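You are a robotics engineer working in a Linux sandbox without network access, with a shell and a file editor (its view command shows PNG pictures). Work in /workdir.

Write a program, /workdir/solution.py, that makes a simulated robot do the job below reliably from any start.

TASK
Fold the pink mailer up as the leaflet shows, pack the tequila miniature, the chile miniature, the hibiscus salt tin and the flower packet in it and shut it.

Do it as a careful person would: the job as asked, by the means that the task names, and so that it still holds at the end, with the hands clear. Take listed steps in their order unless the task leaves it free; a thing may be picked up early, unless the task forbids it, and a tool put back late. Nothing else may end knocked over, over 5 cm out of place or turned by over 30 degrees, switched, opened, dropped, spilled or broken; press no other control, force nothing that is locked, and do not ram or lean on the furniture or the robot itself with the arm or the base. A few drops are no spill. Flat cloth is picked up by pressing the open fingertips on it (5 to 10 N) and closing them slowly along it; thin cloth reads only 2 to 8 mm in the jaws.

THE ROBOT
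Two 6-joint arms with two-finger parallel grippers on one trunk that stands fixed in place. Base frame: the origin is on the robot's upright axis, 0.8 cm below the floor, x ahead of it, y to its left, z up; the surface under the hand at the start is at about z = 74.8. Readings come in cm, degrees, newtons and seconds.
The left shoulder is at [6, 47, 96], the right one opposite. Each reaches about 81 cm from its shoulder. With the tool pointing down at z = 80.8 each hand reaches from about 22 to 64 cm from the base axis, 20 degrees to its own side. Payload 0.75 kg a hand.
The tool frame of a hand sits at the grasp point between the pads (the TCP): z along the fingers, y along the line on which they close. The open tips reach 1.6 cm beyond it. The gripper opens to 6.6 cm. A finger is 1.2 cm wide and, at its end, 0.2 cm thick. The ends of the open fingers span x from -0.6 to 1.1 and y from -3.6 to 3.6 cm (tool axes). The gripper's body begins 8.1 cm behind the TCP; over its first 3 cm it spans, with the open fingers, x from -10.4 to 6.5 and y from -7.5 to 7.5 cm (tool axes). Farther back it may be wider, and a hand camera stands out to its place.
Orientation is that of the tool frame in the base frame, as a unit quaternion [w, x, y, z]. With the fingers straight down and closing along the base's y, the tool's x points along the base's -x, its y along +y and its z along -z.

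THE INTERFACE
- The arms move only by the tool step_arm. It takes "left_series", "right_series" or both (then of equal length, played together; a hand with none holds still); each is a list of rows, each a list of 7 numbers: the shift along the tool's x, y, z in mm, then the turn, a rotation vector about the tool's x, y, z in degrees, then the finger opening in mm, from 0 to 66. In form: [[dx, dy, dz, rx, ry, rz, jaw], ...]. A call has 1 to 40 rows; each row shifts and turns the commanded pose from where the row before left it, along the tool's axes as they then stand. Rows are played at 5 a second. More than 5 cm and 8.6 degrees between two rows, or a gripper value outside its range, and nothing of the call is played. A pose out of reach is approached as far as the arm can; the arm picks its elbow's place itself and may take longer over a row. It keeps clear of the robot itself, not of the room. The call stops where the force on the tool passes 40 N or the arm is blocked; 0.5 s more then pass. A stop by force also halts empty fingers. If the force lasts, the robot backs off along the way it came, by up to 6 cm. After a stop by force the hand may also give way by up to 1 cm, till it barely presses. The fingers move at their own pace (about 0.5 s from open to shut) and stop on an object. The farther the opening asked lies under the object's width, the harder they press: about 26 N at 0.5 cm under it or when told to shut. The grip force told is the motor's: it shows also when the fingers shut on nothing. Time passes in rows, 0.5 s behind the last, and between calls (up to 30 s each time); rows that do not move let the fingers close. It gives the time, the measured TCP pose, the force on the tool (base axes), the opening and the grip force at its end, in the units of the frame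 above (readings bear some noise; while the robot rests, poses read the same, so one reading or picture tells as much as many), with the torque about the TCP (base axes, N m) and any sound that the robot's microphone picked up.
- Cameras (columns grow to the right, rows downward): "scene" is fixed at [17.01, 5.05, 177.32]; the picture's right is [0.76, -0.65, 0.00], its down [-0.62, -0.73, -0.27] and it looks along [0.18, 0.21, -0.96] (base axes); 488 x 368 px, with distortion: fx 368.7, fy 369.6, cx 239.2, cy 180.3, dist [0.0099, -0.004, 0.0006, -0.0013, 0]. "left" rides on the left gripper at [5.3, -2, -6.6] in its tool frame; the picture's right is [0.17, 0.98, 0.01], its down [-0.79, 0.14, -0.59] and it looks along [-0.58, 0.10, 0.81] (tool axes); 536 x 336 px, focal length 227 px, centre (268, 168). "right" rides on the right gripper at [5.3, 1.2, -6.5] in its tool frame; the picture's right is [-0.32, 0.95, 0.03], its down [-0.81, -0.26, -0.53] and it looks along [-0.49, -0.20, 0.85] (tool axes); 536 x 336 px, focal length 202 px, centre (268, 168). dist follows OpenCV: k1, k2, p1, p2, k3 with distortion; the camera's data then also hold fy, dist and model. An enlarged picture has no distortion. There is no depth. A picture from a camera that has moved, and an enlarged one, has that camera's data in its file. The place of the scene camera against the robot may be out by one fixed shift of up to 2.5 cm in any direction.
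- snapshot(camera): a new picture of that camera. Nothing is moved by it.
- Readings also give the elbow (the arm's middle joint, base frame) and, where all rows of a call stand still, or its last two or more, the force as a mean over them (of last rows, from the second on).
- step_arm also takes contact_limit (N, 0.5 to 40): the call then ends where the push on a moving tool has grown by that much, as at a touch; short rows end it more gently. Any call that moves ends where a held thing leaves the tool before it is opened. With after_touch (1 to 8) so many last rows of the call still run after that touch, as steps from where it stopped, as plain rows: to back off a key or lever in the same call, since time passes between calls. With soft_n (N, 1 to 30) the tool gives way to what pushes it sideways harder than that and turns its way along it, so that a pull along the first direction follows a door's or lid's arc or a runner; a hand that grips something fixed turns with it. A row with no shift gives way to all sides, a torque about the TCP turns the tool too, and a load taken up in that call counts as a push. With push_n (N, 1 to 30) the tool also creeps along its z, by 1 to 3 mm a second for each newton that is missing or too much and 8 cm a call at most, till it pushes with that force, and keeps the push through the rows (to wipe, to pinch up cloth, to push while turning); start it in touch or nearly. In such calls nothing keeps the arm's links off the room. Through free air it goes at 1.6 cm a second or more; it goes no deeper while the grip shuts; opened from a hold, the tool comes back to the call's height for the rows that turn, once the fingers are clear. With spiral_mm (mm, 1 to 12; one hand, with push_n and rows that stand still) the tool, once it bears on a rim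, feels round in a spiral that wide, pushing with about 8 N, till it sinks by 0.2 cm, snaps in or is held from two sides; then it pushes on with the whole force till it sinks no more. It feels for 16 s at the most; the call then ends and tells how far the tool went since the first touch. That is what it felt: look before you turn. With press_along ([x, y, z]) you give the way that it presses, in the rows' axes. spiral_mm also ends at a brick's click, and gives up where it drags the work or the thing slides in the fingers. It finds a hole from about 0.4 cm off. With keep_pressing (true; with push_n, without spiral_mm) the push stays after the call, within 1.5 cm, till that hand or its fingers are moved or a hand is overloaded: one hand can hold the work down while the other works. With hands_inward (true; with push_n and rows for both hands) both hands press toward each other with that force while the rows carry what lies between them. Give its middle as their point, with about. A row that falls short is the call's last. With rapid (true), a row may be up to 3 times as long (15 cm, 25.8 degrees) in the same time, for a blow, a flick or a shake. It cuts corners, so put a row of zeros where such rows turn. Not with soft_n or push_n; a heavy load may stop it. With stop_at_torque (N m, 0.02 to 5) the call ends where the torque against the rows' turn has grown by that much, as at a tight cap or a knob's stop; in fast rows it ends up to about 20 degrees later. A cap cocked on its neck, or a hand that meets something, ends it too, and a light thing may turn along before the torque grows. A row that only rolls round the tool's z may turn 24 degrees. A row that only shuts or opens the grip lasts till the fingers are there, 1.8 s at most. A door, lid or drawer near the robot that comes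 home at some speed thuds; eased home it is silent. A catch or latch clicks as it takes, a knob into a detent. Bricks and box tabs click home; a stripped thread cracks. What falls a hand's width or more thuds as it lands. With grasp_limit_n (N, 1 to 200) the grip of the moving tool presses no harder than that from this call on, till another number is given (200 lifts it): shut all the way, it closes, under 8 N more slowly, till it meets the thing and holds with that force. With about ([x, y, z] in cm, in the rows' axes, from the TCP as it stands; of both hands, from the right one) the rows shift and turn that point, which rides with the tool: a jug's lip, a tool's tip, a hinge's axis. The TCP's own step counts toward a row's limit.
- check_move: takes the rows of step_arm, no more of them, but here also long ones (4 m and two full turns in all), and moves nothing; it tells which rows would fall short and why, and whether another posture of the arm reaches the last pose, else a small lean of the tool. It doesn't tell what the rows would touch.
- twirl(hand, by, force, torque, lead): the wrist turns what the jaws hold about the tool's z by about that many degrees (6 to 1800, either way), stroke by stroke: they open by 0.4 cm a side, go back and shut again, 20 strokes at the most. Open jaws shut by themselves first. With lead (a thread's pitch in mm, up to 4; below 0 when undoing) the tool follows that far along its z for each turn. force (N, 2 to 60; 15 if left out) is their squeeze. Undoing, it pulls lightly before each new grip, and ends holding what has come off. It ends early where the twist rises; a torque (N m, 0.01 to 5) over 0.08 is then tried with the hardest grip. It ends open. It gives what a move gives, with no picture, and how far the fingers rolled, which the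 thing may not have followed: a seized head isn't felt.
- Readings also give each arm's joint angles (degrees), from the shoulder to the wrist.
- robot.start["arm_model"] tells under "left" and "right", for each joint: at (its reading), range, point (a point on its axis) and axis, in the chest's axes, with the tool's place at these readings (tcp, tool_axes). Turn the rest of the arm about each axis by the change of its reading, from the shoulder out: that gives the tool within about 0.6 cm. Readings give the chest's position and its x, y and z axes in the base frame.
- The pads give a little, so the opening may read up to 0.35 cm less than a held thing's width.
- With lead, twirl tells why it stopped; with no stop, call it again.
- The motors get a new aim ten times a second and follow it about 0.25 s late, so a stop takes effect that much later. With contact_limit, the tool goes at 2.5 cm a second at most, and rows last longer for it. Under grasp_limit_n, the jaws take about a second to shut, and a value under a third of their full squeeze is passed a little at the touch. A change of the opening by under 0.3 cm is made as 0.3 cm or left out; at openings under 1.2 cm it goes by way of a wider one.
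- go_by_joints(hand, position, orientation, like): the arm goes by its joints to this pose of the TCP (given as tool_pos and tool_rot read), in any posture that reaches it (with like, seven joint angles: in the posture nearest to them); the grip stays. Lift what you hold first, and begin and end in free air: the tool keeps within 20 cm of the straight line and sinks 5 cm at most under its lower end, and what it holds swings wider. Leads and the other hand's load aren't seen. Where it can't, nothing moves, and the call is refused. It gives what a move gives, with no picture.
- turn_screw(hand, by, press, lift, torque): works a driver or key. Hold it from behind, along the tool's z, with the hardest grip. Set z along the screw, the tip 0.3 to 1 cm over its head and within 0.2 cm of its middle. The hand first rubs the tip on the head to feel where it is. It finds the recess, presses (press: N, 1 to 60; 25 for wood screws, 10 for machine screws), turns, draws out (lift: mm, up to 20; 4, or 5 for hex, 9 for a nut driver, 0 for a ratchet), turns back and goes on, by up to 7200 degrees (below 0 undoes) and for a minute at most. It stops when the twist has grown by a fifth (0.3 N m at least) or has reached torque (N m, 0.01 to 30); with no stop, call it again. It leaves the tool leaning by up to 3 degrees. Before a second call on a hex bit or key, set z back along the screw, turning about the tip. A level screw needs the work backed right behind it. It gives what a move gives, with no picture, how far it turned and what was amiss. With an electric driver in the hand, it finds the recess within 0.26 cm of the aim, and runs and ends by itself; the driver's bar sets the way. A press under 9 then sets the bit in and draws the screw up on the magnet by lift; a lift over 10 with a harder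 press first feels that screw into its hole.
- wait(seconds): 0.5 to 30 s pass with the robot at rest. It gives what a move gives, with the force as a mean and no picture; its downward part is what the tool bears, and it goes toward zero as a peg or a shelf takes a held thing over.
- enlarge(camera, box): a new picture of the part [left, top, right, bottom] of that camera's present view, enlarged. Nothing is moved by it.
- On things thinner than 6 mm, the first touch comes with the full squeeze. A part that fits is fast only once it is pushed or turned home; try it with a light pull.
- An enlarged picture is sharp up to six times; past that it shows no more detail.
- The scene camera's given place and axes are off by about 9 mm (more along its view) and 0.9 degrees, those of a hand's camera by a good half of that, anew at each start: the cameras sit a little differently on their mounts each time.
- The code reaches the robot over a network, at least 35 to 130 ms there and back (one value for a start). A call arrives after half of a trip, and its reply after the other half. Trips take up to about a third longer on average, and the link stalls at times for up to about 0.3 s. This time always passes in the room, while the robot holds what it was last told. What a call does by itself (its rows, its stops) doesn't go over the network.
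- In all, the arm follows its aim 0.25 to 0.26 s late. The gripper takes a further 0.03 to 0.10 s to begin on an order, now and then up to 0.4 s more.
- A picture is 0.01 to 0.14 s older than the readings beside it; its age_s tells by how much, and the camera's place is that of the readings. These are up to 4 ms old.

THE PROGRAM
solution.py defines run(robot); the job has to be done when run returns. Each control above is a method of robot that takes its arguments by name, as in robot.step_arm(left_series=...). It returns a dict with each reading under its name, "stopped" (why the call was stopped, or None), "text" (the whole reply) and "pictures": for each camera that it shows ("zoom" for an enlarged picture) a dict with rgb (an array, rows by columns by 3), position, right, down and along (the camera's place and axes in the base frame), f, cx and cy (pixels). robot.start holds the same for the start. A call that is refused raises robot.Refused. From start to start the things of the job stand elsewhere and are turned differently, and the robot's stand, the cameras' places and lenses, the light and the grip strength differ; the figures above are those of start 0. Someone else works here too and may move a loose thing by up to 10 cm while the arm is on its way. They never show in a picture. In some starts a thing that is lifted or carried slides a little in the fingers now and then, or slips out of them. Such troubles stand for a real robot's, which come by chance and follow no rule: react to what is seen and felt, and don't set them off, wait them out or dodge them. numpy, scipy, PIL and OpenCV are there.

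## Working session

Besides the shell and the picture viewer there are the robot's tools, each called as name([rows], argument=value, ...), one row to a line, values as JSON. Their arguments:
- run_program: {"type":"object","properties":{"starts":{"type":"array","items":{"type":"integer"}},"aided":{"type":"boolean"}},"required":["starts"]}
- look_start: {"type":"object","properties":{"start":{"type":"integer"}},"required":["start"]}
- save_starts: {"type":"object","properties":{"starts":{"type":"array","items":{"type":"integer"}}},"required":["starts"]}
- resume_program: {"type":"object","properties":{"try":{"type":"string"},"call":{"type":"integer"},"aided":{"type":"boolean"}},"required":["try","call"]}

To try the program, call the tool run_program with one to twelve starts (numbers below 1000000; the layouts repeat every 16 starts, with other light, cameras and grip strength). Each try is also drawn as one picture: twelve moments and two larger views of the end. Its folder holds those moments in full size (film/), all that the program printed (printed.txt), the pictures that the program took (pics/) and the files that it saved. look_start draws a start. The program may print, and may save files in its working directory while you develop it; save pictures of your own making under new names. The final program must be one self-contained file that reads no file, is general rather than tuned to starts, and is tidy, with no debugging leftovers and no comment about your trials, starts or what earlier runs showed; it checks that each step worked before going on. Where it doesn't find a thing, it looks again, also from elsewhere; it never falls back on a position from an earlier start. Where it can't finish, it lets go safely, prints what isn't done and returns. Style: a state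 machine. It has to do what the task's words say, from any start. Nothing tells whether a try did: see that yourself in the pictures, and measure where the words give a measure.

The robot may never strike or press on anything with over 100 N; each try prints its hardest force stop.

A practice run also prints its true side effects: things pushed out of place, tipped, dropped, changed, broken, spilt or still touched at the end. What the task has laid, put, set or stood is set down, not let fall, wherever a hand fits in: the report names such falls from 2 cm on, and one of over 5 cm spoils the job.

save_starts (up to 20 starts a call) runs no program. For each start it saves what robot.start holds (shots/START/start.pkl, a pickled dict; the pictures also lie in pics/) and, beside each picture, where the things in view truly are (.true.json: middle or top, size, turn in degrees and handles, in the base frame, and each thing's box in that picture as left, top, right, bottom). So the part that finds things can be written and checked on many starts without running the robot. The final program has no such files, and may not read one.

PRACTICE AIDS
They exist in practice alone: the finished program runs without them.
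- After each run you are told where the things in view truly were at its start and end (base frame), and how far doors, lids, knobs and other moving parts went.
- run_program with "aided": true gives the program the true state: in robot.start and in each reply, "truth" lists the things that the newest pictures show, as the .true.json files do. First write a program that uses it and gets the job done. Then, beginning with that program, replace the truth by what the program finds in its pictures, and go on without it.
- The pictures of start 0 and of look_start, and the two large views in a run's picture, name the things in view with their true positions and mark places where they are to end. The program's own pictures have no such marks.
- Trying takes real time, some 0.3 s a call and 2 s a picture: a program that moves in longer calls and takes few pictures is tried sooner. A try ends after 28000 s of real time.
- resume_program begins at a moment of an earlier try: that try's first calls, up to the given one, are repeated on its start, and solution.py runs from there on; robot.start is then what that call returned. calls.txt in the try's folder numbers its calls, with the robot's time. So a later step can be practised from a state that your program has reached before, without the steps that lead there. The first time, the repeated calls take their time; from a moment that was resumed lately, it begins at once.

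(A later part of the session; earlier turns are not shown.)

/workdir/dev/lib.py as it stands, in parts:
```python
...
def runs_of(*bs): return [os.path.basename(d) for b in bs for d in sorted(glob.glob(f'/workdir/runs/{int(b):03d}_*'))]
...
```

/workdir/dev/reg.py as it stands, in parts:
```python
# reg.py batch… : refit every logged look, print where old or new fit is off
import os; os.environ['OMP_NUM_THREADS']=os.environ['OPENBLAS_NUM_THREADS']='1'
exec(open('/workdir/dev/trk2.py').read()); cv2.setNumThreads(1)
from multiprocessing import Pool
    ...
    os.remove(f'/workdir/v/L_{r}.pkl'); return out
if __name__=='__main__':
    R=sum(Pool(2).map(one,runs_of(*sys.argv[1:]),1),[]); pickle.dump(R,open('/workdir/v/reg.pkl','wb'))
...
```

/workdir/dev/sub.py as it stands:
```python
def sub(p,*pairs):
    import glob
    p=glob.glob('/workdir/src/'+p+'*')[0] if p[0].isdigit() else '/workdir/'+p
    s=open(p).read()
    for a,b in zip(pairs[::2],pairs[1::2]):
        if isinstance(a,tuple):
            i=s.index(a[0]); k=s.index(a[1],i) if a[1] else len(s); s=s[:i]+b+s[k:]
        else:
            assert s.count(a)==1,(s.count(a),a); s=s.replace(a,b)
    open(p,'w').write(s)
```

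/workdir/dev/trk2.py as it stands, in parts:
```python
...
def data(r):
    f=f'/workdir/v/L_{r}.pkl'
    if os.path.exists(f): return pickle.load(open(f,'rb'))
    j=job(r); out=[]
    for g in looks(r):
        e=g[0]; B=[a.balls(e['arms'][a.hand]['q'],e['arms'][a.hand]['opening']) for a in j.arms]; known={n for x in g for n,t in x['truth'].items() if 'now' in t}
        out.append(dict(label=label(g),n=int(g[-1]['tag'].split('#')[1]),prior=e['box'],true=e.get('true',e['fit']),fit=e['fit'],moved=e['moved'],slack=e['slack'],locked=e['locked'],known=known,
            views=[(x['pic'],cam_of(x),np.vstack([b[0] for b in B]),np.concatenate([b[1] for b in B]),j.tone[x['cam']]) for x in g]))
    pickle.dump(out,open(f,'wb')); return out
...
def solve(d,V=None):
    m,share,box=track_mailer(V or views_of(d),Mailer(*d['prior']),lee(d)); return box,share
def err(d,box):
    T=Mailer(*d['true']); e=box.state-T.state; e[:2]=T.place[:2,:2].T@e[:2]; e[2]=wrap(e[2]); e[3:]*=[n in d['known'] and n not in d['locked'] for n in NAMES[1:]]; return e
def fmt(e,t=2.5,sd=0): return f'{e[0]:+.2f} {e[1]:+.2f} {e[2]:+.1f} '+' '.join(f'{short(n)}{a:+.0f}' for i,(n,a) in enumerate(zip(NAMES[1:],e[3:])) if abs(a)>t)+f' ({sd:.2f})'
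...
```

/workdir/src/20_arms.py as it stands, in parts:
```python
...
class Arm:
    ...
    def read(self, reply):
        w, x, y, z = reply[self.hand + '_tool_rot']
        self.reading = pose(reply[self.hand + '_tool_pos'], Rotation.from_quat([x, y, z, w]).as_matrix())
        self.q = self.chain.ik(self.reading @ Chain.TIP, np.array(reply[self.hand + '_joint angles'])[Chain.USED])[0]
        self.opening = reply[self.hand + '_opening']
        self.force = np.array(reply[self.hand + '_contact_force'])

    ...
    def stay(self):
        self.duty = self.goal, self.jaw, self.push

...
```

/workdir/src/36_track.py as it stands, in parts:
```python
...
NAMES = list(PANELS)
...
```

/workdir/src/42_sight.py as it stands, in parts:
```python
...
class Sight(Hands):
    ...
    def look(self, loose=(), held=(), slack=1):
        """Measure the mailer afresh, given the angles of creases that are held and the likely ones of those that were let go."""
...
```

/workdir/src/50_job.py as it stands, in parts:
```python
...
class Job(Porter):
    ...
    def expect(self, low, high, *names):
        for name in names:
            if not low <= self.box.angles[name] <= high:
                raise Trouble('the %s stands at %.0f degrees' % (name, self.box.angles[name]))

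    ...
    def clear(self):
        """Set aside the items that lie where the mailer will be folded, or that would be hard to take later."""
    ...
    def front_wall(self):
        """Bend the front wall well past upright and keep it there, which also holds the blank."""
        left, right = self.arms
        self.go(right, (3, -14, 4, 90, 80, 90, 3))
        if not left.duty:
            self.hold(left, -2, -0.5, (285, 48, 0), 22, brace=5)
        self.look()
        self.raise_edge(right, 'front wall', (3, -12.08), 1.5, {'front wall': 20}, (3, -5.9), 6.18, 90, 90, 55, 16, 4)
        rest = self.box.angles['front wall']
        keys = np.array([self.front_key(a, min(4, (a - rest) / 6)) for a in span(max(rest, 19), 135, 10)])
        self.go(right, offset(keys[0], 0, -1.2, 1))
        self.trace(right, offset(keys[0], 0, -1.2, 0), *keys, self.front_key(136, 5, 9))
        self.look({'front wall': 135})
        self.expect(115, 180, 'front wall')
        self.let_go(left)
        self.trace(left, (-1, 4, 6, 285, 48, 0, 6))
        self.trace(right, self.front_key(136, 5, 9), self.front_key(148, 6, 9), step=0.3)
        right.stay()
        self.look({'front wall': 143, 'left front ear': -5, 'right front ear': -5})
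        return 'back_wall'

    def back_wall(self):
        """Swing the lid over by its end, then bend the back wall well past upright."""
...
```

```bash
cd /workdir && grep -n "rounded" src/36_track.py && cat > dev/marg.py <<'E'
# marg.py batch… : for looks with loose creases, merit margin of the right fit over the best far alternative
import os; os.environ['OMP_NUM_THREADS']=os.environ['OPENBLAS_NUM_THREADS']='1'
exec(open('/workdir/dev/trk2.py').read()); cv2.setNumThreads(1)
from multiprocessing import Pool
_fit=fit_mailer; F=[]
def fit_mailer(*a):
    f=_fit(*a); F.append(f); return f
def one(r):
    out=[]
    for d in data(r):
        if not d['moved']: continue
        F.clear(); solve(d); idx=[3+NAMES[1:].index(n) for n in d['moved']]
        E=[(f[0],abs(err(d,f[2])[idx]).max(),fmt(err(d,f[2]),15)) for f in F]
        good=max([e[0] for e in E if e[1]<22],default=-1e3); bad=max([e for e in E if e[1]>=22],default=(-1e3,0,''))
        out.append((r,d['n'],d['label'],good-bad[0],bad[2]))
    os.remove(f'/workdir/v/L_{r}.pkl'); return out
if __name__=='__main__':
    R=sum(Pool(2).map(one,runs_of(*sys.argv[1:]),1),[]); pickle.dump(R,open('/workdir/v/marg.pkl','wb'))
    for l in dict.fromkeys(x[2] for x in R):
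        S=sorted([x for x in R if x[2]==l],key=lambda x:x[3]); print(l,len(S),[round(float(x[3])) for x in S[:5]],'med',round(float(S[len(S)//2][3])),S[0][0],S[0][1],S[0][4])
E
time python3 dev/marg.py 91 93
```

```text
49:    rounded = (CREASED & (upper[own] != upper[parent]))[:, None]
50:    points = view.origin + rays + CARD / 2 * np.where(rounded, across, np.where(CREASED[:, None], mitre, facing[own]))
51:    before, _ = first_hits(box, view.origin, points - (2 * pixel + CARD * rounded) * across)
raise_edge LID 16 [208, 228, 239, 354, 386] med 443 091_start223 140 +0.08 -0.11 +0.2 LID+25 (0.00)
raise_edge FW 17 [52, 53, 57, 61, 67] med 80 093_start227 161 -0.16 -0.42 +0.3 FW+23 (0.00)
front_wall FW 18 [9, 11, 15, 17, 17] med 24 093_start229 206 +0.02 +0.12 -0.3 FW-93 (0.00)
front_wall FW,LFE,RFE 16 [6, 10, 13, 14, 14] med 16 091_start221 189 -0.06 +0.24 -0.7 LFE+25 (0.00)
back_wall BW,LID 32 [16, 30, 44, 47, 51] med 143 093_start227 183 -0.02 +0.11 -0.1 LID+108 (0.00)
back_wall FW,LFE,RFE 16 [7, 9, 10, 11, 12] med 21 093_start229 255 -0.03 +0.07 -0.3 LFE+30 (0.00)
fold_ear RFE 16 [7, 10, 11, 11, 12] med 21 091_start220 319 +0.19 +0.07 -0.3 RFE-26 (0.00)
fold_ear RBE 16 [5, 11, 12, 12, 15] med 22 091_start222 281 +0.07 -0.02 -0.0 RBE+26 (0.00)
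raise_edge RWT,RIW 20 [106, 115, 133, 133, 134] med 166 091_start217 328 -0.02 +0.16 -0.1 RIW+115 (0.00)
raise_side ROW,RWT,RIW 16 [12, 13, 25, 26, 38] med 59 091_start213 292 +0.13 +0.02 +0.1 RIW+34 (0.00)
raise_side ROW 16 [47, 49, 52, 52, 53] med 62 091_start214 326 -0.01 -0.03 +0.1 ROW+27 (0.00)
roll_side ROW 16 [29, 32, 40, 41, 45] med 73 093_start233 376 -0.01 +0.11 +0.3 ROW+25 (0.00)
fold_ear LFE 16 [9, 12, 13, 14, 15] med 18 093_start230 387 -0.11 +0.07 +0.3 LFE-24 (0.00)
fold_ear LBE 16 [11, 14, 15, 18, 19] med 24 091_start220 440 -0.03 +0.05 -0.2 LBE+23 (0.00)
raise_edge LWT,LIW 21 [52, 90, 94, 96, 106] med 134 091_start221 365 -0.18 -0.02 +0.4 LWT+22 (0.00)
raise_side LOW,LWT,LIW 16 [22, 23, 37, 38, 40] med 55 091_start219 410 -0.05 +0.03 -0.2 LWT+46 (0.00)
raise_side LOW 16 [29, 30, 32, 36, 39] med 42 093_start229 424 -0.04 +0.05 +0.5 LOW+63 (0.00)
roll_side LOW 16 [29, 30, 33, 33, 36] med 1446 091_start220 480 +0.01 +0.12 -0.2 LOW+25 (0.00)
tuck LID,TF 16 [28, 51, 52, 54, 56] med 90 093_start227 543 +0.07 -0.10 -0.0 LID-24 (0.00)
lead_in TF 16 [83, 88, 115, 129, 149] med 193 093_start229 604 +0.03 -0.08 +0.6 TF-28 (0.00)
shut LID 16 [29, 29, 33, 52, 55] med 76 093_start227 564 +0.01 -0.03 +0.0 LID+25 (0.00)
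recover FW 4 [22, 22, 38, 44] med 38 093_start229 193 -0.09 -0.13 -0.7 FW+26 (0.00)
real	6m50.964s
user	13m15.077s
sys	0m2.053s
```

```bash
cd /workdir && sed -e "s/if not d\['moved'\]: continue/if not d['label'].startswith('front_wall FW,'): continue/" -e "s/for n in d\['moved'\]\]/for n in ['front wall']]/" dev/marg.py > /tmp/m2.py && time python3 /tmp/m2.py 91 93
```

```text
front_wall FW,LFE,RFE 16 [37, 44, 50, 50, 53] med 62 093_start230 229 +0.01 +0.02 +0.0 FW-104 (0.00)
real	0m32.669s
user	1m0.644s
sys	0m1.798s
```

```bash
cd /workdir && cat src/34_items.py src/40_hands.py; cat dev/packed.py
```

```text
# ---------------------------------------------------------------- the things to pack

class Plan:
    """Views laid together on the level of the things' tops, within reach of a frame."""

    def __init__(self, views, frame, reach, step, box):
        self.frame, self.step = frame, step
        self.grid = apply(frame, lattice(*[step * np.arange(-n, n + 1) for n in np.ceil((vec(*reach) + 5.7) / step)], Item.HEIGHT - 0.2))
        sums = np.zeros((*self.grid.shape[:2], 5), np.float32)
        for view in views:
            at, weight = view.pixels(self.grid), view.worth(self.grid)
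            seen = sample(view.tones, at)
            weight *= 1 - sample(cv2.dilate(view.shadow(box), np.ones((5, 5))), at)
            seen[..., 0] -= cv2.GaussianBlur(weight * seen[..., 0], (0, 0), 5 / step) / (cv2.GaussianBlur(weight, (0, 0), 5 / step) + 1e-6)
            seen[..., 0] = np.clip(seen[..., 0], -0.06 - np.maximum(seen[..., 1] - 0.25, 0), np.clip(2 * seen[..., 1] - 0.15, 0.04, 0.3))
            seen[..., 1] = np.minimum(seen[..., 1], 0.85)
            sums += weight[..., None] * np.dstack([seen, (seen ** 2).sum(2), np.ones(weight.shape)])
        sums /= sums[..., 4:] + 0.01
        self.image, self.energy, self.weight = sums[..., :3].copy(), sums[..., 3].copy(), sums[..., 4].copy()


class Item:
    """A thing to pack. Its frame lies under its middle, with x along its length.

    Its look is a list of patches (from x, to x, half width or None if round, tones)."""

    HEIGHT = 1.85

    def __init__(self, name, length, width, squeeze, look):
        self.name, self.length, self.width, self.squeeze, self.look = name, length, width, squeeze, look
        self.round = length == width
        self.outline = lattice(*np.outer((length, width), (-0.5, -0.25, 0, 0.25, 0.5)), 0).reshape(-1, 3) * (0.85 if self.round else 1)
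        self.place, self.loose, self.stack = None, False, None

    def distances(self, points, place=None):
        local = abs(apply(inv(self.place if place is None else place), points))
        if self.round:
            local[:, 0], local[:, 1] = norm(local[:, :2], axis=1), 0
        return norm(np.maximum(local - [self.length / 2, self.width / 2, self.HEIGHT], 0), axis=1)

    def grasps(self, lean, cant):
        """Tip poses in its frame; the hand leans away from its camera and is canted to one jaw."""
        return [pose((0, 0, 0.5 + abs(cant) / 40), pointing(turn, 90 - lean, 180) @ rot(X * cant)) for turn in range(0, 360, 30 if self.round else 180)]

    def drawing(self, yaw, step):
        """Its tones from above, and the area that is compared."""
        count = 2 * math.ceil((self.length / 2 + 1.5) / step) + 1
        ticks = (np.arange(3 * count) - (3 * count - 1) / 2) * step / 3
        x, y, _ = (lattice(ticks, ticks, 0) @ rot(Z * yaw)).transpose(2, 0, 1)
        image = np.zeros((*x.shape, 4), np.float32)
        for low, high, half, tone in self.look:
            along = abs(x - (low + high) / 2)
            out = np.hypot(along, y) - (high - low) / 2 if half is None else np.maximum(along - (high - low) / 2, abs(y) - half)
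            image[out < 0, :3], image[out < 1.2, 3] = tone, 1
        image = cv2.resize(image, (count, count), interpolation=cv2.INTER_AREA)
        return image[..., :3].copy(), image[..., 3].copy()

    def matches(self, plan, yaws, allowed=None, count=1):
        """Its likeliest poses on a plan, each with its likeness (1 at best)."""
        maps = []
        for yaw in [0] if self.round else yaws:
            drawing, area = self.drawing(yaw, plan.step)
            own = (drawing ** 2).sum(2)
            both, theirs, shown = (cv2.matchTemplate(a, b, cv2.TM_CCORR) for a, b in ((plan.image, drawing), (plan.energy, area), (plan.weight, own)))
            maps.append((2 * both / (theirs + np.maximum(shown, 0.75 * own.sum()))).ravel())
        half = len(area) // 2
        points = plan.grid[half:-half, half:-half].reshape(-1, 3) - (self.HEIGHT - 0.2) * plan.frame[:3, 2]
        likeness, found = np.max(maps, 0) * (1 if allowed is None else allowed(points)), []
        for _ in range(count):
            i = likeness.argmax()
            yaw = 0 if self.round else yaws[np.argmax(maps, 0)[i]]
            found.append((likeness[i], pose(points[i], plan.frame[:3, :3] @ rot(Z * yaw))))
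            likeness[norm(points - points[i], axis=1) < 4.2] = -1
        return found

    def refine(self, views, rough, box):
        return self.matches(Plan(views, rough, (0.8, 0.8), 0.1, box), np.arange(-10, 11, 2))[0]


YAWS = np.arange(0, 360, 15)


def find_items(items, views, frame, reach, box, allowed=None):
    """A likeness and a pose for each item, no two of them on the same spot."""
    plan = Plan(views, frame, reach, 0.4, box)
    found = sorted(((*match, i) for i, item in enumerate(items) for match in item.matches(plan, YAWS, allowed, len(items))), key=lambda f: -f[0])
    table, poses = np.full((len(items), len(found)), -9.0), {}
    for likeness, place, i in found[::-1]:
        spot = next(k for k, other in enumerate(found) if close(place, other[1], 3.8))
        table[i, spot], poses[i, spot] = likeness, place
    return [items[i].refine(views, poses.get((i, spot), frame), box) for i, spot in zip(*linear_sum_assignment(table, maximize=True))]


def things():
    cap = (2.9, 4.25, 0.75, (-0.08, 0.42, -0.8))
    return [Item('tequila miniature', 8.3, 4.0, 12, [(-4.1, 2.2, 2, (-0.06, 0, 0.03)), (-3.25, 1.45, 1.6, (0.01, -0.44, 0.1)), cap]),
            Item('chile miniature', 8.3, 4.0, 12, [(-4.1, 2.2, 2, (-0.23, 0.48, -0.05)), (-3.25, 1.45, 1.6, (-0.03, 0.48, -0.15)), cap]),
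            Item('hibiscus salt tin', 4.85, 4.85, 8, [(-2.4, 2.4, None, (0.14, 0.35, 0.05))]),
            Item('flower packet', 6.4, 4.4, 5, [(-3.2, 3.2, 2.2, (0, 0.8, 0.34)), (-0.6, 1.8, None, (0.25, 0.45, 0.1))])]


# ---------------------------------------------------------------- moving about the mailer

class Hands(Body):
    """Moves in the mailer's frame.

    A key is (x, y, z, azimuth, elevation, roll, opening) and maybe a force to push with.
    It is written for the right hand and mirrored for the left."""

    def other(self, arm):
        return self.left if arm is self.right else self.right

    def gaps(self, arm, q, jaw):
        """The room between each ball of the arm and each kind of obstacle."""
        centres, radii = arm.balls(q, jaw)
        other = self.other(arm)
        theirs, their_radii = other.balls(other.goal, other.jaw)
        gaps = {'hand': (norm(centres[:, None] - theirs, axis=2) - their_radii).min(1),
                'own arm': np.r_[(norm(centres[:-LIMBS, None] - arm.stem(q), axis=2) - STEM).min(1), np.full(LIMBS, 99)],
                'mailer': self.box.distances(centres).min(0), 'table': centres[:, 2] - self.table}
        gaps['room'] = self.room.distances(centres)
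        for item in self.items:
            if item.loose:
                gaps[item.name] = item.distances(centres)
        return {name: gap - radii for name, gap in gaps.items()}

    def clearance(self, arm, q, jaw):
        return min(gap.min() for gap in self.gaps(arm, q, jaw).values())

    def ease(self, arm, T):
        """How far the arm would be from the room and the other arm with its tip at T; -9 out of reach."""
        q = arm.solve(T)
        gaps = {} if q is None else self.gaps(arm, q, 4)
        return min(1.4 * gaps['room'].min(), gaps['hand'].min(), q[2] / 5, q[4] / 3.7) if gaps else -9

    def route(self, arm, q, jaw):
        """Rows to the joint angles q that keep clear of everything known."""
        ends = (arm.goal, q)
        spare = [min(2.5, self.clearance(arm, end, jaw)) - 0.3 for end in ends]

        def length(way):
            return abs(np.diff(way, axis=0) * [1.2, 1.2, 1, 0.5, 0.5, 0.4]).max(1)

        def lack(way):
            marks = np.r_[0, np.cumsum(length(way) + 1e-6)]
            worst = 0
            for s in np.arange(1, marks[-1], 2.0):
                at = vec(*(np.interp(s, marks, joint) for joint in np.transpose(way)))
                wanted = min(2.5, spare[0] + 0.1 * s, spare[1] + 0.1 * (marks[-1] - s))
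                worst = max(worst, wanted - self.clearance(arm, at, jaw), 0.03 * (min(12, abs(q[4]), abs(arm.goal[4])) - abs(at[4])))
                if worst > best[0]:
                    break
            return worst

        def exits(end):
            T = arm.chain.fk(end)
            home = unit((arm.shoulder - T[:3, 3]) * [1, 1, 0])
            tries = [arm.chain.ik(shifted(T, by), end) for by in (5 * Z, -6 * T[:3, 2], 12 * Z, -14 * T[:3, 2], 8 * Z + 10 * home, 22 * Z + 5 * home)]
            return [[]] + [[at] for at, miss in tries if miss < 1]

        middles = [[], [REST[arm.hand]], [np.r_[REST[arm.hand][:5], (arm.goal[5] + q[5]) / 2]],
                   [np.r_[REST[arm.hand][:5], arm.goal[5]], np.r_[REST[arm.hand][:5], q[5]]]]
        outs, ins = exits(arm.goal), exits(q)
        best = (np.inf, None)
        for way in sorted(([arm.goal] + a + m + b + [q] for a in outs for m in middles for b in ins), key=lambda way: length(way).sum()):
            best = min(best, (lack(way), way), key=lambda pair: pair[0])
            if best[0] == 0:
                break
        if best[0] > 2:
            raise Trouble('the %s hand finds no clear way' % arm.hand)
        rows = []
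        for at in best[1][1:]:
            rows = arm.swing(at, jaw, rows)
        return rows + rows[-1:]

    def travel(self, arm, T, jaw=None):
        self.play({arm: self.route(arm, arm.reach(T), arm.jaw if jaw is None else jaw)})

    def park(self, *arms):
        for arm in arms or self.arms:
            if not arm.parked:
                self.play({arm: self.route(arm, np.r_[REST[arm.hand][:5], arm.goal[5]], arm.jaw)})

    def place_of(self, arm, key, finger=0):
        """The tip pose of a key; finger -1 or 1 puts the tip of that finger (by the tool's y) on its point."""
        x, y, z, azimuth, elevation, roll, jaw = key[:7]
        R = pointing(90 + arm.side * (azimuth - 90), elevation, arm.side * roll)
        return self.box.place @ pose((arm.side * x, y, z), R) @ pose(-Y * arm.side * finger * (jaw / 2 + 0.2))

    def tip_of(self, arm, finger=0):
        """Where a fingertip is, in the axes of the keys."""
        return apply(inv(self.box.place) @ arm.tip, Y * arm.side * finger * (arm.opening / 2 + 0.2)) * [arm.side, 1, 1]

    def go(self, arm, key, finger=0):
        self.travel(arm, self.place_of(arm, key, finger), key[6])

    def rows(self, arm, keys, finger=0, step=1.0):
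        keys = np.array([(*key, 0, 0, 0)[:10] for key in keys], float)
        axes = self.box.place[:3, :3] * [arm.side, 1, 1]
        rows = arm.line([self.place_of(arm, keys[0], finger)], keys[0, 6], step, push=axes @ keys[0, 7:])
        for a, b in zip(keys, keys[1:]):
            count = max(1, math.ceil(max(norm(b[:3] - a[:3]) / step, abs(b[3:6] - a[3:6]).max() / 6, abs(b[6] - a[6]) / 0.7)))
            for key in np.linspace(a, b, count + 1)[1:]:
                rows = arm.line([self.place_of(arm, key, finger)], key[6], 3 * step, 8, rows, axes @ key[7:])
        return rows

    def trace(self, arm, *keys, finger=0, step=1.0, **options):
        """Lead a fingertip through keys."""
        self.play({arm: self.rows(arm, keys, finger, step)}, **options)

    def hold(self, arm, x, y, attitude, force=17, jaw=6.0, brace=0):
        """Press the flat card onto the table with both fingertips, braced against a push from its front."""
        self.go(arm, (x, y, 2, *attitude, jaw))
        self.trace(arm, (x, y, 0.5, *attitude, jaw))
        self.settle(arm)
        pushes = [(0, -2), (0, -4), (0, -4), (0, -4), (0, -force / 2), (0, -force), (-brace, -force)]
        self.trace(arm, *[(x, y, 0.1, *attitude, jaw, 0, *push) for push in pushes], step=0.2)
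        arm.stay()

    def let_go(self, arm, up=2.0):
        self.relax(arm)
        self.move(arm, shifted(arm.aim, up * Z))

    def pinch(self, arm, T, jaw):
        """Take card between the fingers, coming along them."""
        self.travel(arm, T @ pose(-5 * Z), jaw)
        self.move(arm, T)
        self.settle(arm)
        self.grip(arm, 0)
        note('  pinch', arm.opening)
        if not 0.08 < arm.opening < 1.3:
            raise Trouble('the %s hand has missed the card' % arm.hand)

    def anchor(self, arm, key, jaw=3):
        """Take a wall and press the mailer onto the table by it."""
        self.pinch(arm, self.place_of(arm, key), jaw)
        self.move(arm, arm.aim, push=-8 * Z)
        arm.stay()

    def unpinch(self, arm, jaw=3, back=5):
        self.relax(arm)
        self.grip(arm, jaw, grasp_limit_n=200)
        self.move(arm, arm.aim @ pose(-back * Z))

    def on_panel(self, arm, name, angles, point, z, x):
        """A tip pose that rides with a panel, given on the flat blank by its point and its z and x axes."""
        mirror = vec(arm.side, 1, 1)
        z, x = mirror * z, mirror * x
        return self.box.bent(angles).frames[name] @ pose(mirror * point, np.c_[x, np.cross(z, x), z])

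    def scoop(self, arm, crease, length, attitude, jaw, angle, force, lift):
        """Bend up a flat panel by pushing on its cut edge with a fingertip, first on the table and then along its arc."""
        azimuth, finger = attitude[0], -np.sign(attitude[2]) * (jaw > 0)
        way = vec(cos(azimuth), sin(azimuth), 0)
        edge = vec(*crease, 0) - length * way

        def key(inward, z, push=0, press=0, lean=0):
            return (*(edge + inward * way + z * Z), *(attitude - lean * Y), jaw, *(push * way - press * Z))

        def arc(a):
            push = np.interp(a, (25, 45), (force, min(force, 12)))
            return key(length * (1 - cos(a)), length * sin(a) - CARD, push * cos(a) + lift * sin(a), push * sin(a) - lift * cos(a), max(0, a - 15) / 3)

        def tip():
            p = self.tip_of(arm, finger) - edge
            return vec(p @ way, p[2])

        self.go(arm, key(-0.6, 2), finger)
        inward = -0.55
        for _ in range(3):
            self.trace(arm, key(inward, 0.4), finger=finger)
            self.settle(arm)
            for depth in (-0.3, -0.45, -0.6):
                self.trace(arm, key(inward, depth), finger=finger, step=0.2)
                note('  land', tip())
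                if tip()[1] < -0.1 or tip()[0] > -0.25:
                    break
            if tip()[0] < -0.25:
                break
            inward -= tip()[0] + 0.6
        for ease in (0, 0.1, 0.2, 0.3):
            self.trace(arm, key(0, depth + ease, 5 + 8 * ease, 2), finger=finger)
            note('  edge', tip())
            if tip()[0] > -0.15:
                break
        self.trace(arm, key(0, depth, 5, 7), finger=finger)
        note('  seat', tip())
        arm.ground = np.clip(tip()[1] + CARD, 0, 0.2)
        rise = [arc(a) for a in np.linspace(0, angle, 10)[1:]]
        self.trace(arm, key(0, depth, force, 4), *rise, finger=finger, step=length / 36)
        note('  up', tip(), norm(tip() - [length, 0]) - length)
        self.trace(arm, rise[-1][:7], key(0, length * sin(angle) - 1, lean=6), key(-1.5, 3), finger=finger)


def behind(crease, azimuth, length, radius, angle, face=0, lift=0.3):
    """Where a fingertip is that pushes a panel, creased on the table, toward azimuth.

    Up to the slope of the finger's face the panel's edge rests on that face; from there on the tip touches."""
    way, steep = vec(cos(azimuth), sin(azimuth), 0), max(angle, face)

    def out(a):
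        return sin(a) * Z - cos(a) * way

    return vec(*crease, -CARD / 2) + length * out(angle) - (length - radius) * out(steep) + lift * out(steep - 90)


def offset(key, *by):
    return np.r_[np.add(key[:3], by), key[3:]]
exec(open('/workdir/dev/looks.py').read())
for r in runs_of(*sys.argv[1:]):
    out={}
    for g in looks(r):
        if not g[0]['tag'].startswith('pack'): continue
        T={k:t for e in g for k,t in e['truth'].items()}; m=T['pink mailer']; B=inv(flat_pose(*m['centre'],m['yaw']))
        for i in things():
            if i.name in T:
                p=apply(B,T[i.name]['centre'])
                if abs(p[0])<10 and abs(p[1])<6: out[i.name[:3]]=f"({abs(p[0]):.1f},{p[1]:+.1f},{p[2]:.1f} y{wrap(T[i.name]['yaw']-m['yaw'],180)*(not i.round):.0f} t{T[i.name].get('tilt',0):.0f})"
    print(r[:4]+r[9:],*[k+v for k,v in out.items()])
```

```bash
cd /workdir && python3 - <<'E'
exec(open('/workdir/dev/sub.py').read())
sub('50', """        self.look({'front wall': 135})
        self.expect(115, 180, 'front wall')
""", """        self.look(held={'front wall': 135})
""", """        right.stay()
        self.look({'front wall': 143, 'left front ear': -5, 'right front ear': -5})
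""", """        self.look({'front wall': 143, 'left front ear': -5, 'right front ear': -5})
        self.expect(115, 180, 'front wall')
        right.stay()
""")
E
cat src/20_arms.py | sed -n 60,216p; python3 dev/packed.py 84 91 93
```

```text
    def parked(self):
        return abs(self.goal - REST[self.hand])[:5].max() < 2

    def stay(self):
        self.duty = self.goal, self.jaw, self.push

    def camera(self, picture, q=None):
        q = self.q if q is None else q
        return self.chain.fk(q + self.offset) @ inv(self.chain.fk(q)) @ camera_pose(picture) @ twist(self.mount_error)

    def balls(self, q, jaw):
        """Centres and radii of balls that fill the fingers, the hand and the arm."""
        F, _, joints = self.chain.links(q)
        finger = FINGER + [0, jaw / 2, 0, 0]
        hand = np.vstack([finger, finger * [1, -1, 1, 1], PALM, LENS + [*self.mount[:3, 3], 0]])
        limbs = np.vstack([np.linspace(joints[4], joints[2], 8), np.linspace(joints[2], joints[1], 7)[1:5]])
        return np.vstack([apply(F, hand[:, :3]), limbs]), np.r_[hand[:, 3], np.full(len(limbs), 3.4)]

    def stem(self, q):
        return np.vstack([self.shoulder - 12 * Z, self.shoulder - 7 * Z, np.linspace(self.shoulder, self.chain.links(q)[2][2], 8)])

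    def strain(self, q):
        """How far beyond q the joints must be told to go for the tip to push with self.push."""
        F, axes, points = self.chain.links(q)
        return np.degrees(np.cross(axes, F[:3, 3] - points) @ self.push / 100 / STIFFNESS)

    def solve(self, T):
        """Joint angles for T with the elbow up and the wrist bent its usual way, or None."""
        q = vec(self.side * heading(T[:3, 3] - 21 * T[:3, 2] - self.shoulder), 20, 90, 0, 60, 0)
        for forearm in (0, 100, -100):
            q[3], q[5] = forearm, 0
            roll = np.clip(self.side * heading(self.chain.fk(q)[:3, :3].T @ T[:3, 0]), -160, 160)
            for q[5] in (roll, -roll):
                solution, miss = self.chain.ik(T, q)
                if miss < 0.05 and solution[4] > 0:
                    return solution
        return None

    def reach(self, T, near=None):
        """Joint angles for T; where the arm is too short for it, the hand leans toward the shoulder."""
        across = unit(np.cross(T[:3, 3] - self.shoulder, Z))
        for lean in np.arange(0, 13, 1.5):
            S = pose(T[:3, 3], rot(across * lean) @ T[:3, :3])
            q, miss = (self.solve(S), 0) if near is None else self.chain.ik(S, near)
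            if q is not None and miss < 0.2:
                return q
        raise Trouble('the %s hand cannot reach %s' % (self.hand, np.round(T[:3, 3], 1)))

    def line(self, poses, jaw=None, step=1.0, turn=6.0, after=None, push=FREE):
        """Rows (joint angles, opening, push) that take the tip straight from pose to pose."""
        q, opening = after[-1][:2] if after else (self.goal, self.jaw)
        rows, at = list(after or []), self.chain.fk(q)
        for T in poses:
            for S in between(at, T, step, turn):
                q = self.reach(S, q)
                rows.append((q, opening if jaw is None else jaw, push))
            at = T
        return rows

    def swing(self, q, jaw=None, after=None):
        """Rows that take the joints evenly to q."""
        q0, opening = after[-1][:2] if after else (self.goal, self.jaw)
        marks = [self.chain.fk(q0 + (q - q0) * t) for t in np.linspace(0, 1, 9)]
        steps = np.array([untwist(inv(a) @ b) for a, b in zip(marks, marks[1:])])
        n = max(1, math.ceil(8 * max(norm(steps[:, :3], axis=1).max() / 3, norm(steps[:, 3:], axis=1).max() / 7.5)))
        return list(after or []) + [(q0 + (q - q0) * t, opening if jaw is None else jaw, FREE) for t in np.arange(1, n + 1) / n]

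    def targets(self, rows):
        """The poses to ask for so that friction and sag leave the joints on the rows."""
        out = []
        for q, jaw, push in rows:
            self.lead = np.clip(self.lead + 5 * (q - self.goal) / self.play, np.minimum(-1, self.lead), np.maximum(1, self.lead))
            self.goal, self.jaw, self.push = q, jaw, push
            out.append((self.chain.fk(q - self.offset + self.bias + self.lead * self.play + self.strain(q)) @ inv(Chain.TIP), jaw))
        return out


def row(step, jaw):
    return [float(v) for v in (*step[:3] * 10, *step[3:], min(66, max(0, jaw * 10)))]


class Body:
    """Both arms and the link to the robot."""

    def __init__(self, robot):
        self.robot = robot
        self.left, self.right = self.arms = [Arm(hand, robot.start) for hand in HANDS]
        self.heard, self.load = '', None

    def take(self, reply):
        for arm in self.arms:
            arm.read(reply)
        self.heard += reply['text']

    def play(self, plan, **options):
        """Play {arm: rows} together."""
        count = max(len(rows) for rows in plan.values())
        targets = {arm: arm.targets(plan[arm] + plan[arm][-1:] * (count - len(plan[arm]))) if arm in plan else [(arm.told, arm.jaw)] * count
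                   for arm in self.arms}
        moving, done = list(plan), 0
        while done < count:
            series, ends = {arm: [] for arm in moving}, []
            for i in range(done, count):
                parts = max(len(between(arm.told, targets[arm][i][0], 4.8, 8.4)) for arm in moving)
                if len(ends) + parts > 40:
                    break
                ends += [i] * (parts - 1) + [i + 1]
                for arm in moving:
                    T, jaw = targets[arm][i]
                    for left in range(parts, 0, -1):
                        step = untwist(inv(arm.told) @ T) / left
                        arm.told = arm.told @ twist(step)
                        series[arm].append(row(step, jaw))
            reply = self.robot.step_arm(**{arm.hand + '_series': rows for arm, rows in series.items()}, **options)
            self.take(reply)
            stop, done = reply['stopped'], ends[-1]
            if stop and 'left the tool' in stop and not self.dropped():
                moving, done = self.arms, max(0, ends[int(re.search(r'row (\d+)', reply['text'])[1]) - 1] - 1)
                for arm in self.arms:
                    arm.told = arm.reading
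            elif stop or 'out of reach' in reply['text']:
                for arm in self.arms:
                    arm.resync()
                raise Trouble(stop or 'a pose is out of reach')

    def dropped(self):
        """Whether a hand that was carrying an item has lost it."""
        if self.load:
            self.wait(1.5)
        return self.load and self.load.opening < 3.2

    def move(self, arm, *poses, jaw=None, step=1.0, turn=6.0, push=FREE, **options):
        self.play({arm: arm.line(poses, jaw, step, turn, push=push)}, **options)

    def grip(self, arm, jaw, **options):
        self.play({arm: [(arm.goal, jaw, arm.push)] * 2}, **options)

    def relax(self, arm):
        """Stop pushing: tell the arm to stay where it is."""
        arm.goal, arm.lead, arm.duty = arm.q + arm.offset, np.zeros(6), None
        self.play({arm: [(arm.goal, arm.jaw, FREE)] * 2})

    def settle(self, arm):
        """In free air: make good what friction has kept the joints from doing."""
        for _ in range(3):
            if norm(arm.tip[:3, 3] - arm.aim[:3, 3]) < 0.15:
                break
            miss = (arm.goal - arm.offset - arm.q) / arm.play
            onward = np.clip(arm.lead + 0.8 * miss, -1.8, 1.8)
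            arm.lead = np.where(miss * arm.lead > 0, onward, np.clip(arm.lead + 5 * miss, -1, 1))
            self.play({arm: [(arm.goal, arm.jaw, FREE)]})

    def wait(self, seconds):
        self.take(self.robot.wait(seconds=seconds))

    def picture(self, camera):
        return self.robot.snapshot(camera=camera)['pictures'][camera]
084_200
084_201
084_202
084_203
084_204
084_205
084_206
084_207
084_208
084_209
084_210
084_211
091_212 teq(3.1,+0.4,1.0 y-2 t0) chi(2.9,+0.2,1.0 y-1 t0) hib(3.1,+0.6,2.8 y0 t0) flo(3.2,+0.2,2.8 y-2 t0)
091_213 teq(2.9,+0.2,1.1 y-2 t0) chi(3.2,+0.4,1.1 y0 t0) hib(3.1,+0.4,2.9 y0 t0) flo(3.0,+0.2,3.0 y0 t0)
091_214 teq(3.2,+0.4,1.1 y1 t0) chi(2.7,+0.3,1.1 y2 t0) hib(3.1,-0.1,2.9 y0 t0) flo(3.1,+0.5,3.0 y2 t0)
091_215 teq(3.1,+0.5,1.0 y0 t0) chi(3.1,+0.4,2.7 y1 t0) hib(3.1,+0.4,1.1 y0 t0) flo(3.1,+0.1,2.9 y-1 t0)
091_216 teq(3.4,+0.4,1.1 y-2 t0) chi(2.9,+0.2,1.1 y0 t0) hib(3.0,+0.6,2.9 y0 t0) flo(3.0,+0.3,2.9 y1 t0)
091_217 teq(3.1,+0.5,1.1 y0 t0) chi(3.1,+0.1,1.1 y-1 t0) hib(3.1,+2.5,2.9 y0 t0) flo(3.3,+0.5,3.0 y-3 t0)
091_218 teq(3.3,+0.4,0.9 y-1 t0) chi(3.0,+0.2,0.9 y2 t0) hib(3.1,+0.4,2.7 y0 t0) flo(3.2,+0.6,2.6 y1 t0)
091_219 teq(2.8,+0.3,1.1 y0 t0) chi(3.4,+0.1,1.1 y-1 t0) hib(3.7,+0.1,2.9 y0 t0) flo(2.9,+0.2,3.0 y2 t0)
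091_220 teq(3.3,+0.1,1.1 y-2 t0) chi(3.2,+0.2,2.9 y0 t0) hib(3.2,+0.1,1.1 y-0 t0) flo(3.6,-0.1,2.9 y0 t0)
091_221 teq(2.8,+0.4,1.0 y0 t0) chi(3.3,+0.6,1.0 y0 t0) hib(3.0,+0.3,2.9 y-0 t0) flo(3.6,+0.3,2.8 y1 t0)
091_222 teq(3.0,+0.2,1.0 y-1 t0) chi(3.2,+0.1,2.7 y6 t0) hib(3.3,+0.4,1.1 y-0 t0) flo(3.3,+0.2,2.9 y2 t0)
091_223 teq(3.1,+0.2,1.1 y3 t0) chi(3.1,+0.0,1.1 y0 t0) hib(3.2,+0.3,2.9 y0 t0) flo(3.2,+0.2,2.9 y-1 t0)
093_227 teq(2.9,+0.3,1.0 y2 t0) chi(3.3,+0.1,1.0 y0 t0) hib(3.3,+0.3,2.8 y0 t0) flo(3.1,+0.5,2.7 y-1 t0)
093_229 teq(3.0,+0.4,1.1 y-3 t0) chi(2.9,+0.6,1.1 y-1 t0) hib(3.2,+0.3,2.9 y0 t0) flo(3.0,+0.4,3.0 y1 t0)
093_230 teq(2.9,+0.2,1.1 y-2 t0) chi(3.1,+0.3,1.1 y0 t0) hib(3.3,+0.5,2.9 y0 t0) flo(3.1,+0.3,3.0 y0 t0)
093_233 teq(3.2,+0.3,1.1 y-1 t0) chi(3.3,+0.0,1.1 y-2 t0) hib(3.2,+0.1,2.9 y0 t0) flo(3.3,+0.4,3.0 y1 t0)
```

```bash
cd /workdir && for r in runs/08[4-9]_* runs/09[013]_*; do [ -f $r/out.txt ] && grep -A1 "  down" $r/out.txt | grep confirm | sed "s|^|${r#runs/} |"; done | awk '{print}' | cut -c1-110 | head -70; grep -n -B12 -A4 "down" runs/091_start217/out.txt | grep -A16 "pack hib" | cut -c1-160 | head -40
```

```text
084_start200   confirm hib 0.79 [ 0.2 -0.4  0. ]
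084_start200   confirm chi 0.8 [ 0.1 -0.1  0. ]
084_start200   confirm flo 0.78 [ 1.  -0.2 -2. ]
084_start201   confirm flo 0.83 [-0.1  0.  -2. ]
084_start201   confirm chi 0.78 [ 0.1  0.  -0. ]
084_start201   confirm teq 0.74 [-0.1  0.4  2. ]
084_start202   confirm chi 0.79 [-0.1  0.1 -0. ]
084_start203   confirm chi 0.82 [-0.1 -0.3 -0. ]
084_start203   confirm flo 0.86 [-0.3 -0.1  2. ]
084_start203   confirm teq 0.79 [ 0.1  0.  -0. ]
084_start204   confirm hib 0.78 [ 0.1 -0.2  0. ]
084_start204   confirm teq 0.69 [ 0.1 -0.1  0. ]
084_start204   confirm chi 0.88 [-0.  0. -2.]
084_start205   confirm teq 0.72 [ 0.1 -0.3 -0. ]
084_start206   confirm teq 0.73 [0. 0. 0.]
084_start206   confirm chi 0.8 [ 0.1 -0.1  0. ]
084_start207   confirm chi 0.77 [-0.1  0.1  0. ]
084_start207   confirm flo 0.9 [ 0.2  0.2 -0. ]
084_start208   confirm flo 0.7 [-0.4 -0.2 -2. ]
084_start208   confirm hib 0.73 [-0.2  0.1  0. ]
084_start208   confirm teq 0.66 [ 0.3 -0.1 -2. ]
084_start208   confirm chi 0.85 [-0.2  0.4 -2. ]
084_start209   confirm chi 0.85 [ 0.1 -0.2  0. ]
084_start209   confirm teq 0.79 [-0.1  0.1  2. ]
084_start210   confirm chi 0.77 [-0.1 -0.2 -2. ]
084_start210   confirm teq 0.77 [-0.3  0.1 -0. ]
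084_start210   confirm flo 0.88 [-0.1  0.  -2. ]
084_start211   confirm teq 0.68 [-0.1  0.1  2. ]
084_start211   confirm flo 0.85 [ 0.3 -0.1  0. ]
091_start212   confirm hib 0.71 [0.  0.2 0. ]
091_start213   confirm flo 0.79 [ 0.1  0.  -2. ]
091_start213   confirm chi 0.83 [-0.2 -0.1  0. ]
091_start214   confirm hib 0.74 [ 0.2 -0.1  0. ]
091_start214   confirm flo 0.84 [0.1 0.  2. ]
091_start214   confirm teq 0.71 [ 0.  -0.3 -0. ]
091_start215   confirm chi 0.79 [0.  0.3 0. ]
091_start215   confirm teq 0.8 [-0.2  0.   2. ]
091_start216   confirm chi 0.85 [ 0.   0.2 -0. ]
091_start216   confirm hib 0.78 [ 0.2 -0.5  0. ]
091_start216   confirm flo 0.84 [1.  0.1 2. ]
091_start217   confirm flo 0.83 [-0.3  0.  -2. ]
091_start217   confirm chi 0.78 [ 0.   0.2 -0. ]
091_start217   confirm teq 0.82 [-0.2  0.2  2. ]
091_start218   confirm chi 0.83 [-0.2  0.3 -0. ]
091_start219   confirm chi 0.84 [ 0.1 -0.2  4. ]
091_start219   confirm flo 0.78 [-0.1 -0.1 -2. ]
091_start219   confirm teq 0.83 [ 0.  -0.1  0. ]
091_start220   confirm hib 0.72 [-0.1 -0.1  0. ]
091_start220   confirm teq 0.76 [ 0.2  0.  -2. ]
091_start220   confirm chi 0.89 [ 1.1  0.1 -0. ]
091_start220   confirm chi 0.9 [-0.2  0.  -0. ]
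091_start221   confirm teq 0.78 [ 0.   0.3 -2. ]
091_start222   confirm teq 0.62 [0.  0.3 2. ]
091_start222   confirm chi 0.78 [ 0.1 -0.1  0. ]
091_start223   confirm chi 0.81 [0.  0.1 0. ]
093_start227   confirm flo 0.84 [0.3 0.2 0. ]
093_start229   confirm flo 0.83 [-0. -0.  2.]
093_start229   confirm chi 0.89 [-0.1 -0.4  2. ]
093_start230   confirm hib 0.71 [-0.1 -0.  -0. ]
093_start230   confirm flo 0.82 [-0.2 -0.1 -2. ]
093_start230   confirm teq 0.73 [ 0.  -0.1 -0. ]
093_start233   confirm flo 0.72 [-0.4  0.3 -2. ]
093_start233   confirm chi 0.85 [ 0.1 -0.1  0. ]
093_start233   confirm teq 0.77 [-0.1  0.2 -0. ]
152-pack hibiscus salt tin [40.9 48.4  0. ] 2.92
153-  confirm hib 0.83 [ 0.  -0.1  0. ]
154-  confirm hib 0.7 [0.  0.1 0. ]
155-  grasp hibiscus salt tin 4.62
156-  confirm hib 0.61 [ 0.  -0.1  0. ]
157-   >> 514 stopped in row 3 (left hand): the held thing left the tool; the commanded pose is now the measured one
158:  down 3.85 [-0.02  0.11 -0.21 -0.01 -0.15  0.62]
159-[522] pack:  | [ 0.  -0.  -0.3] 0.75 | err -0.03 +0.15 -0.1 
160-=== pack at call 522, 930s, cpu 88
161-pack flower packet [ 45.73 -18.63  23.  ] 2.46
162-  confirm flo 0.82 [-0.4  0.  -0. ]
163-  confirm flo 0.78 [ 0.   0.1 -2. ]
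164-  grasp flower packet 4.62
165-  confirm flo 0.78 [-0.1  0.1  2. ]
166:  down 4.62 [ 0.23 -0.04 -0.09 -0.31 -0.39 -0.41]
167-[545] pack:  | [-0.   0.1  0.3] 0.75 | err -0.04 +0.20 +0.2 
168-=== pack at call 545, 965s, cpu 89
```

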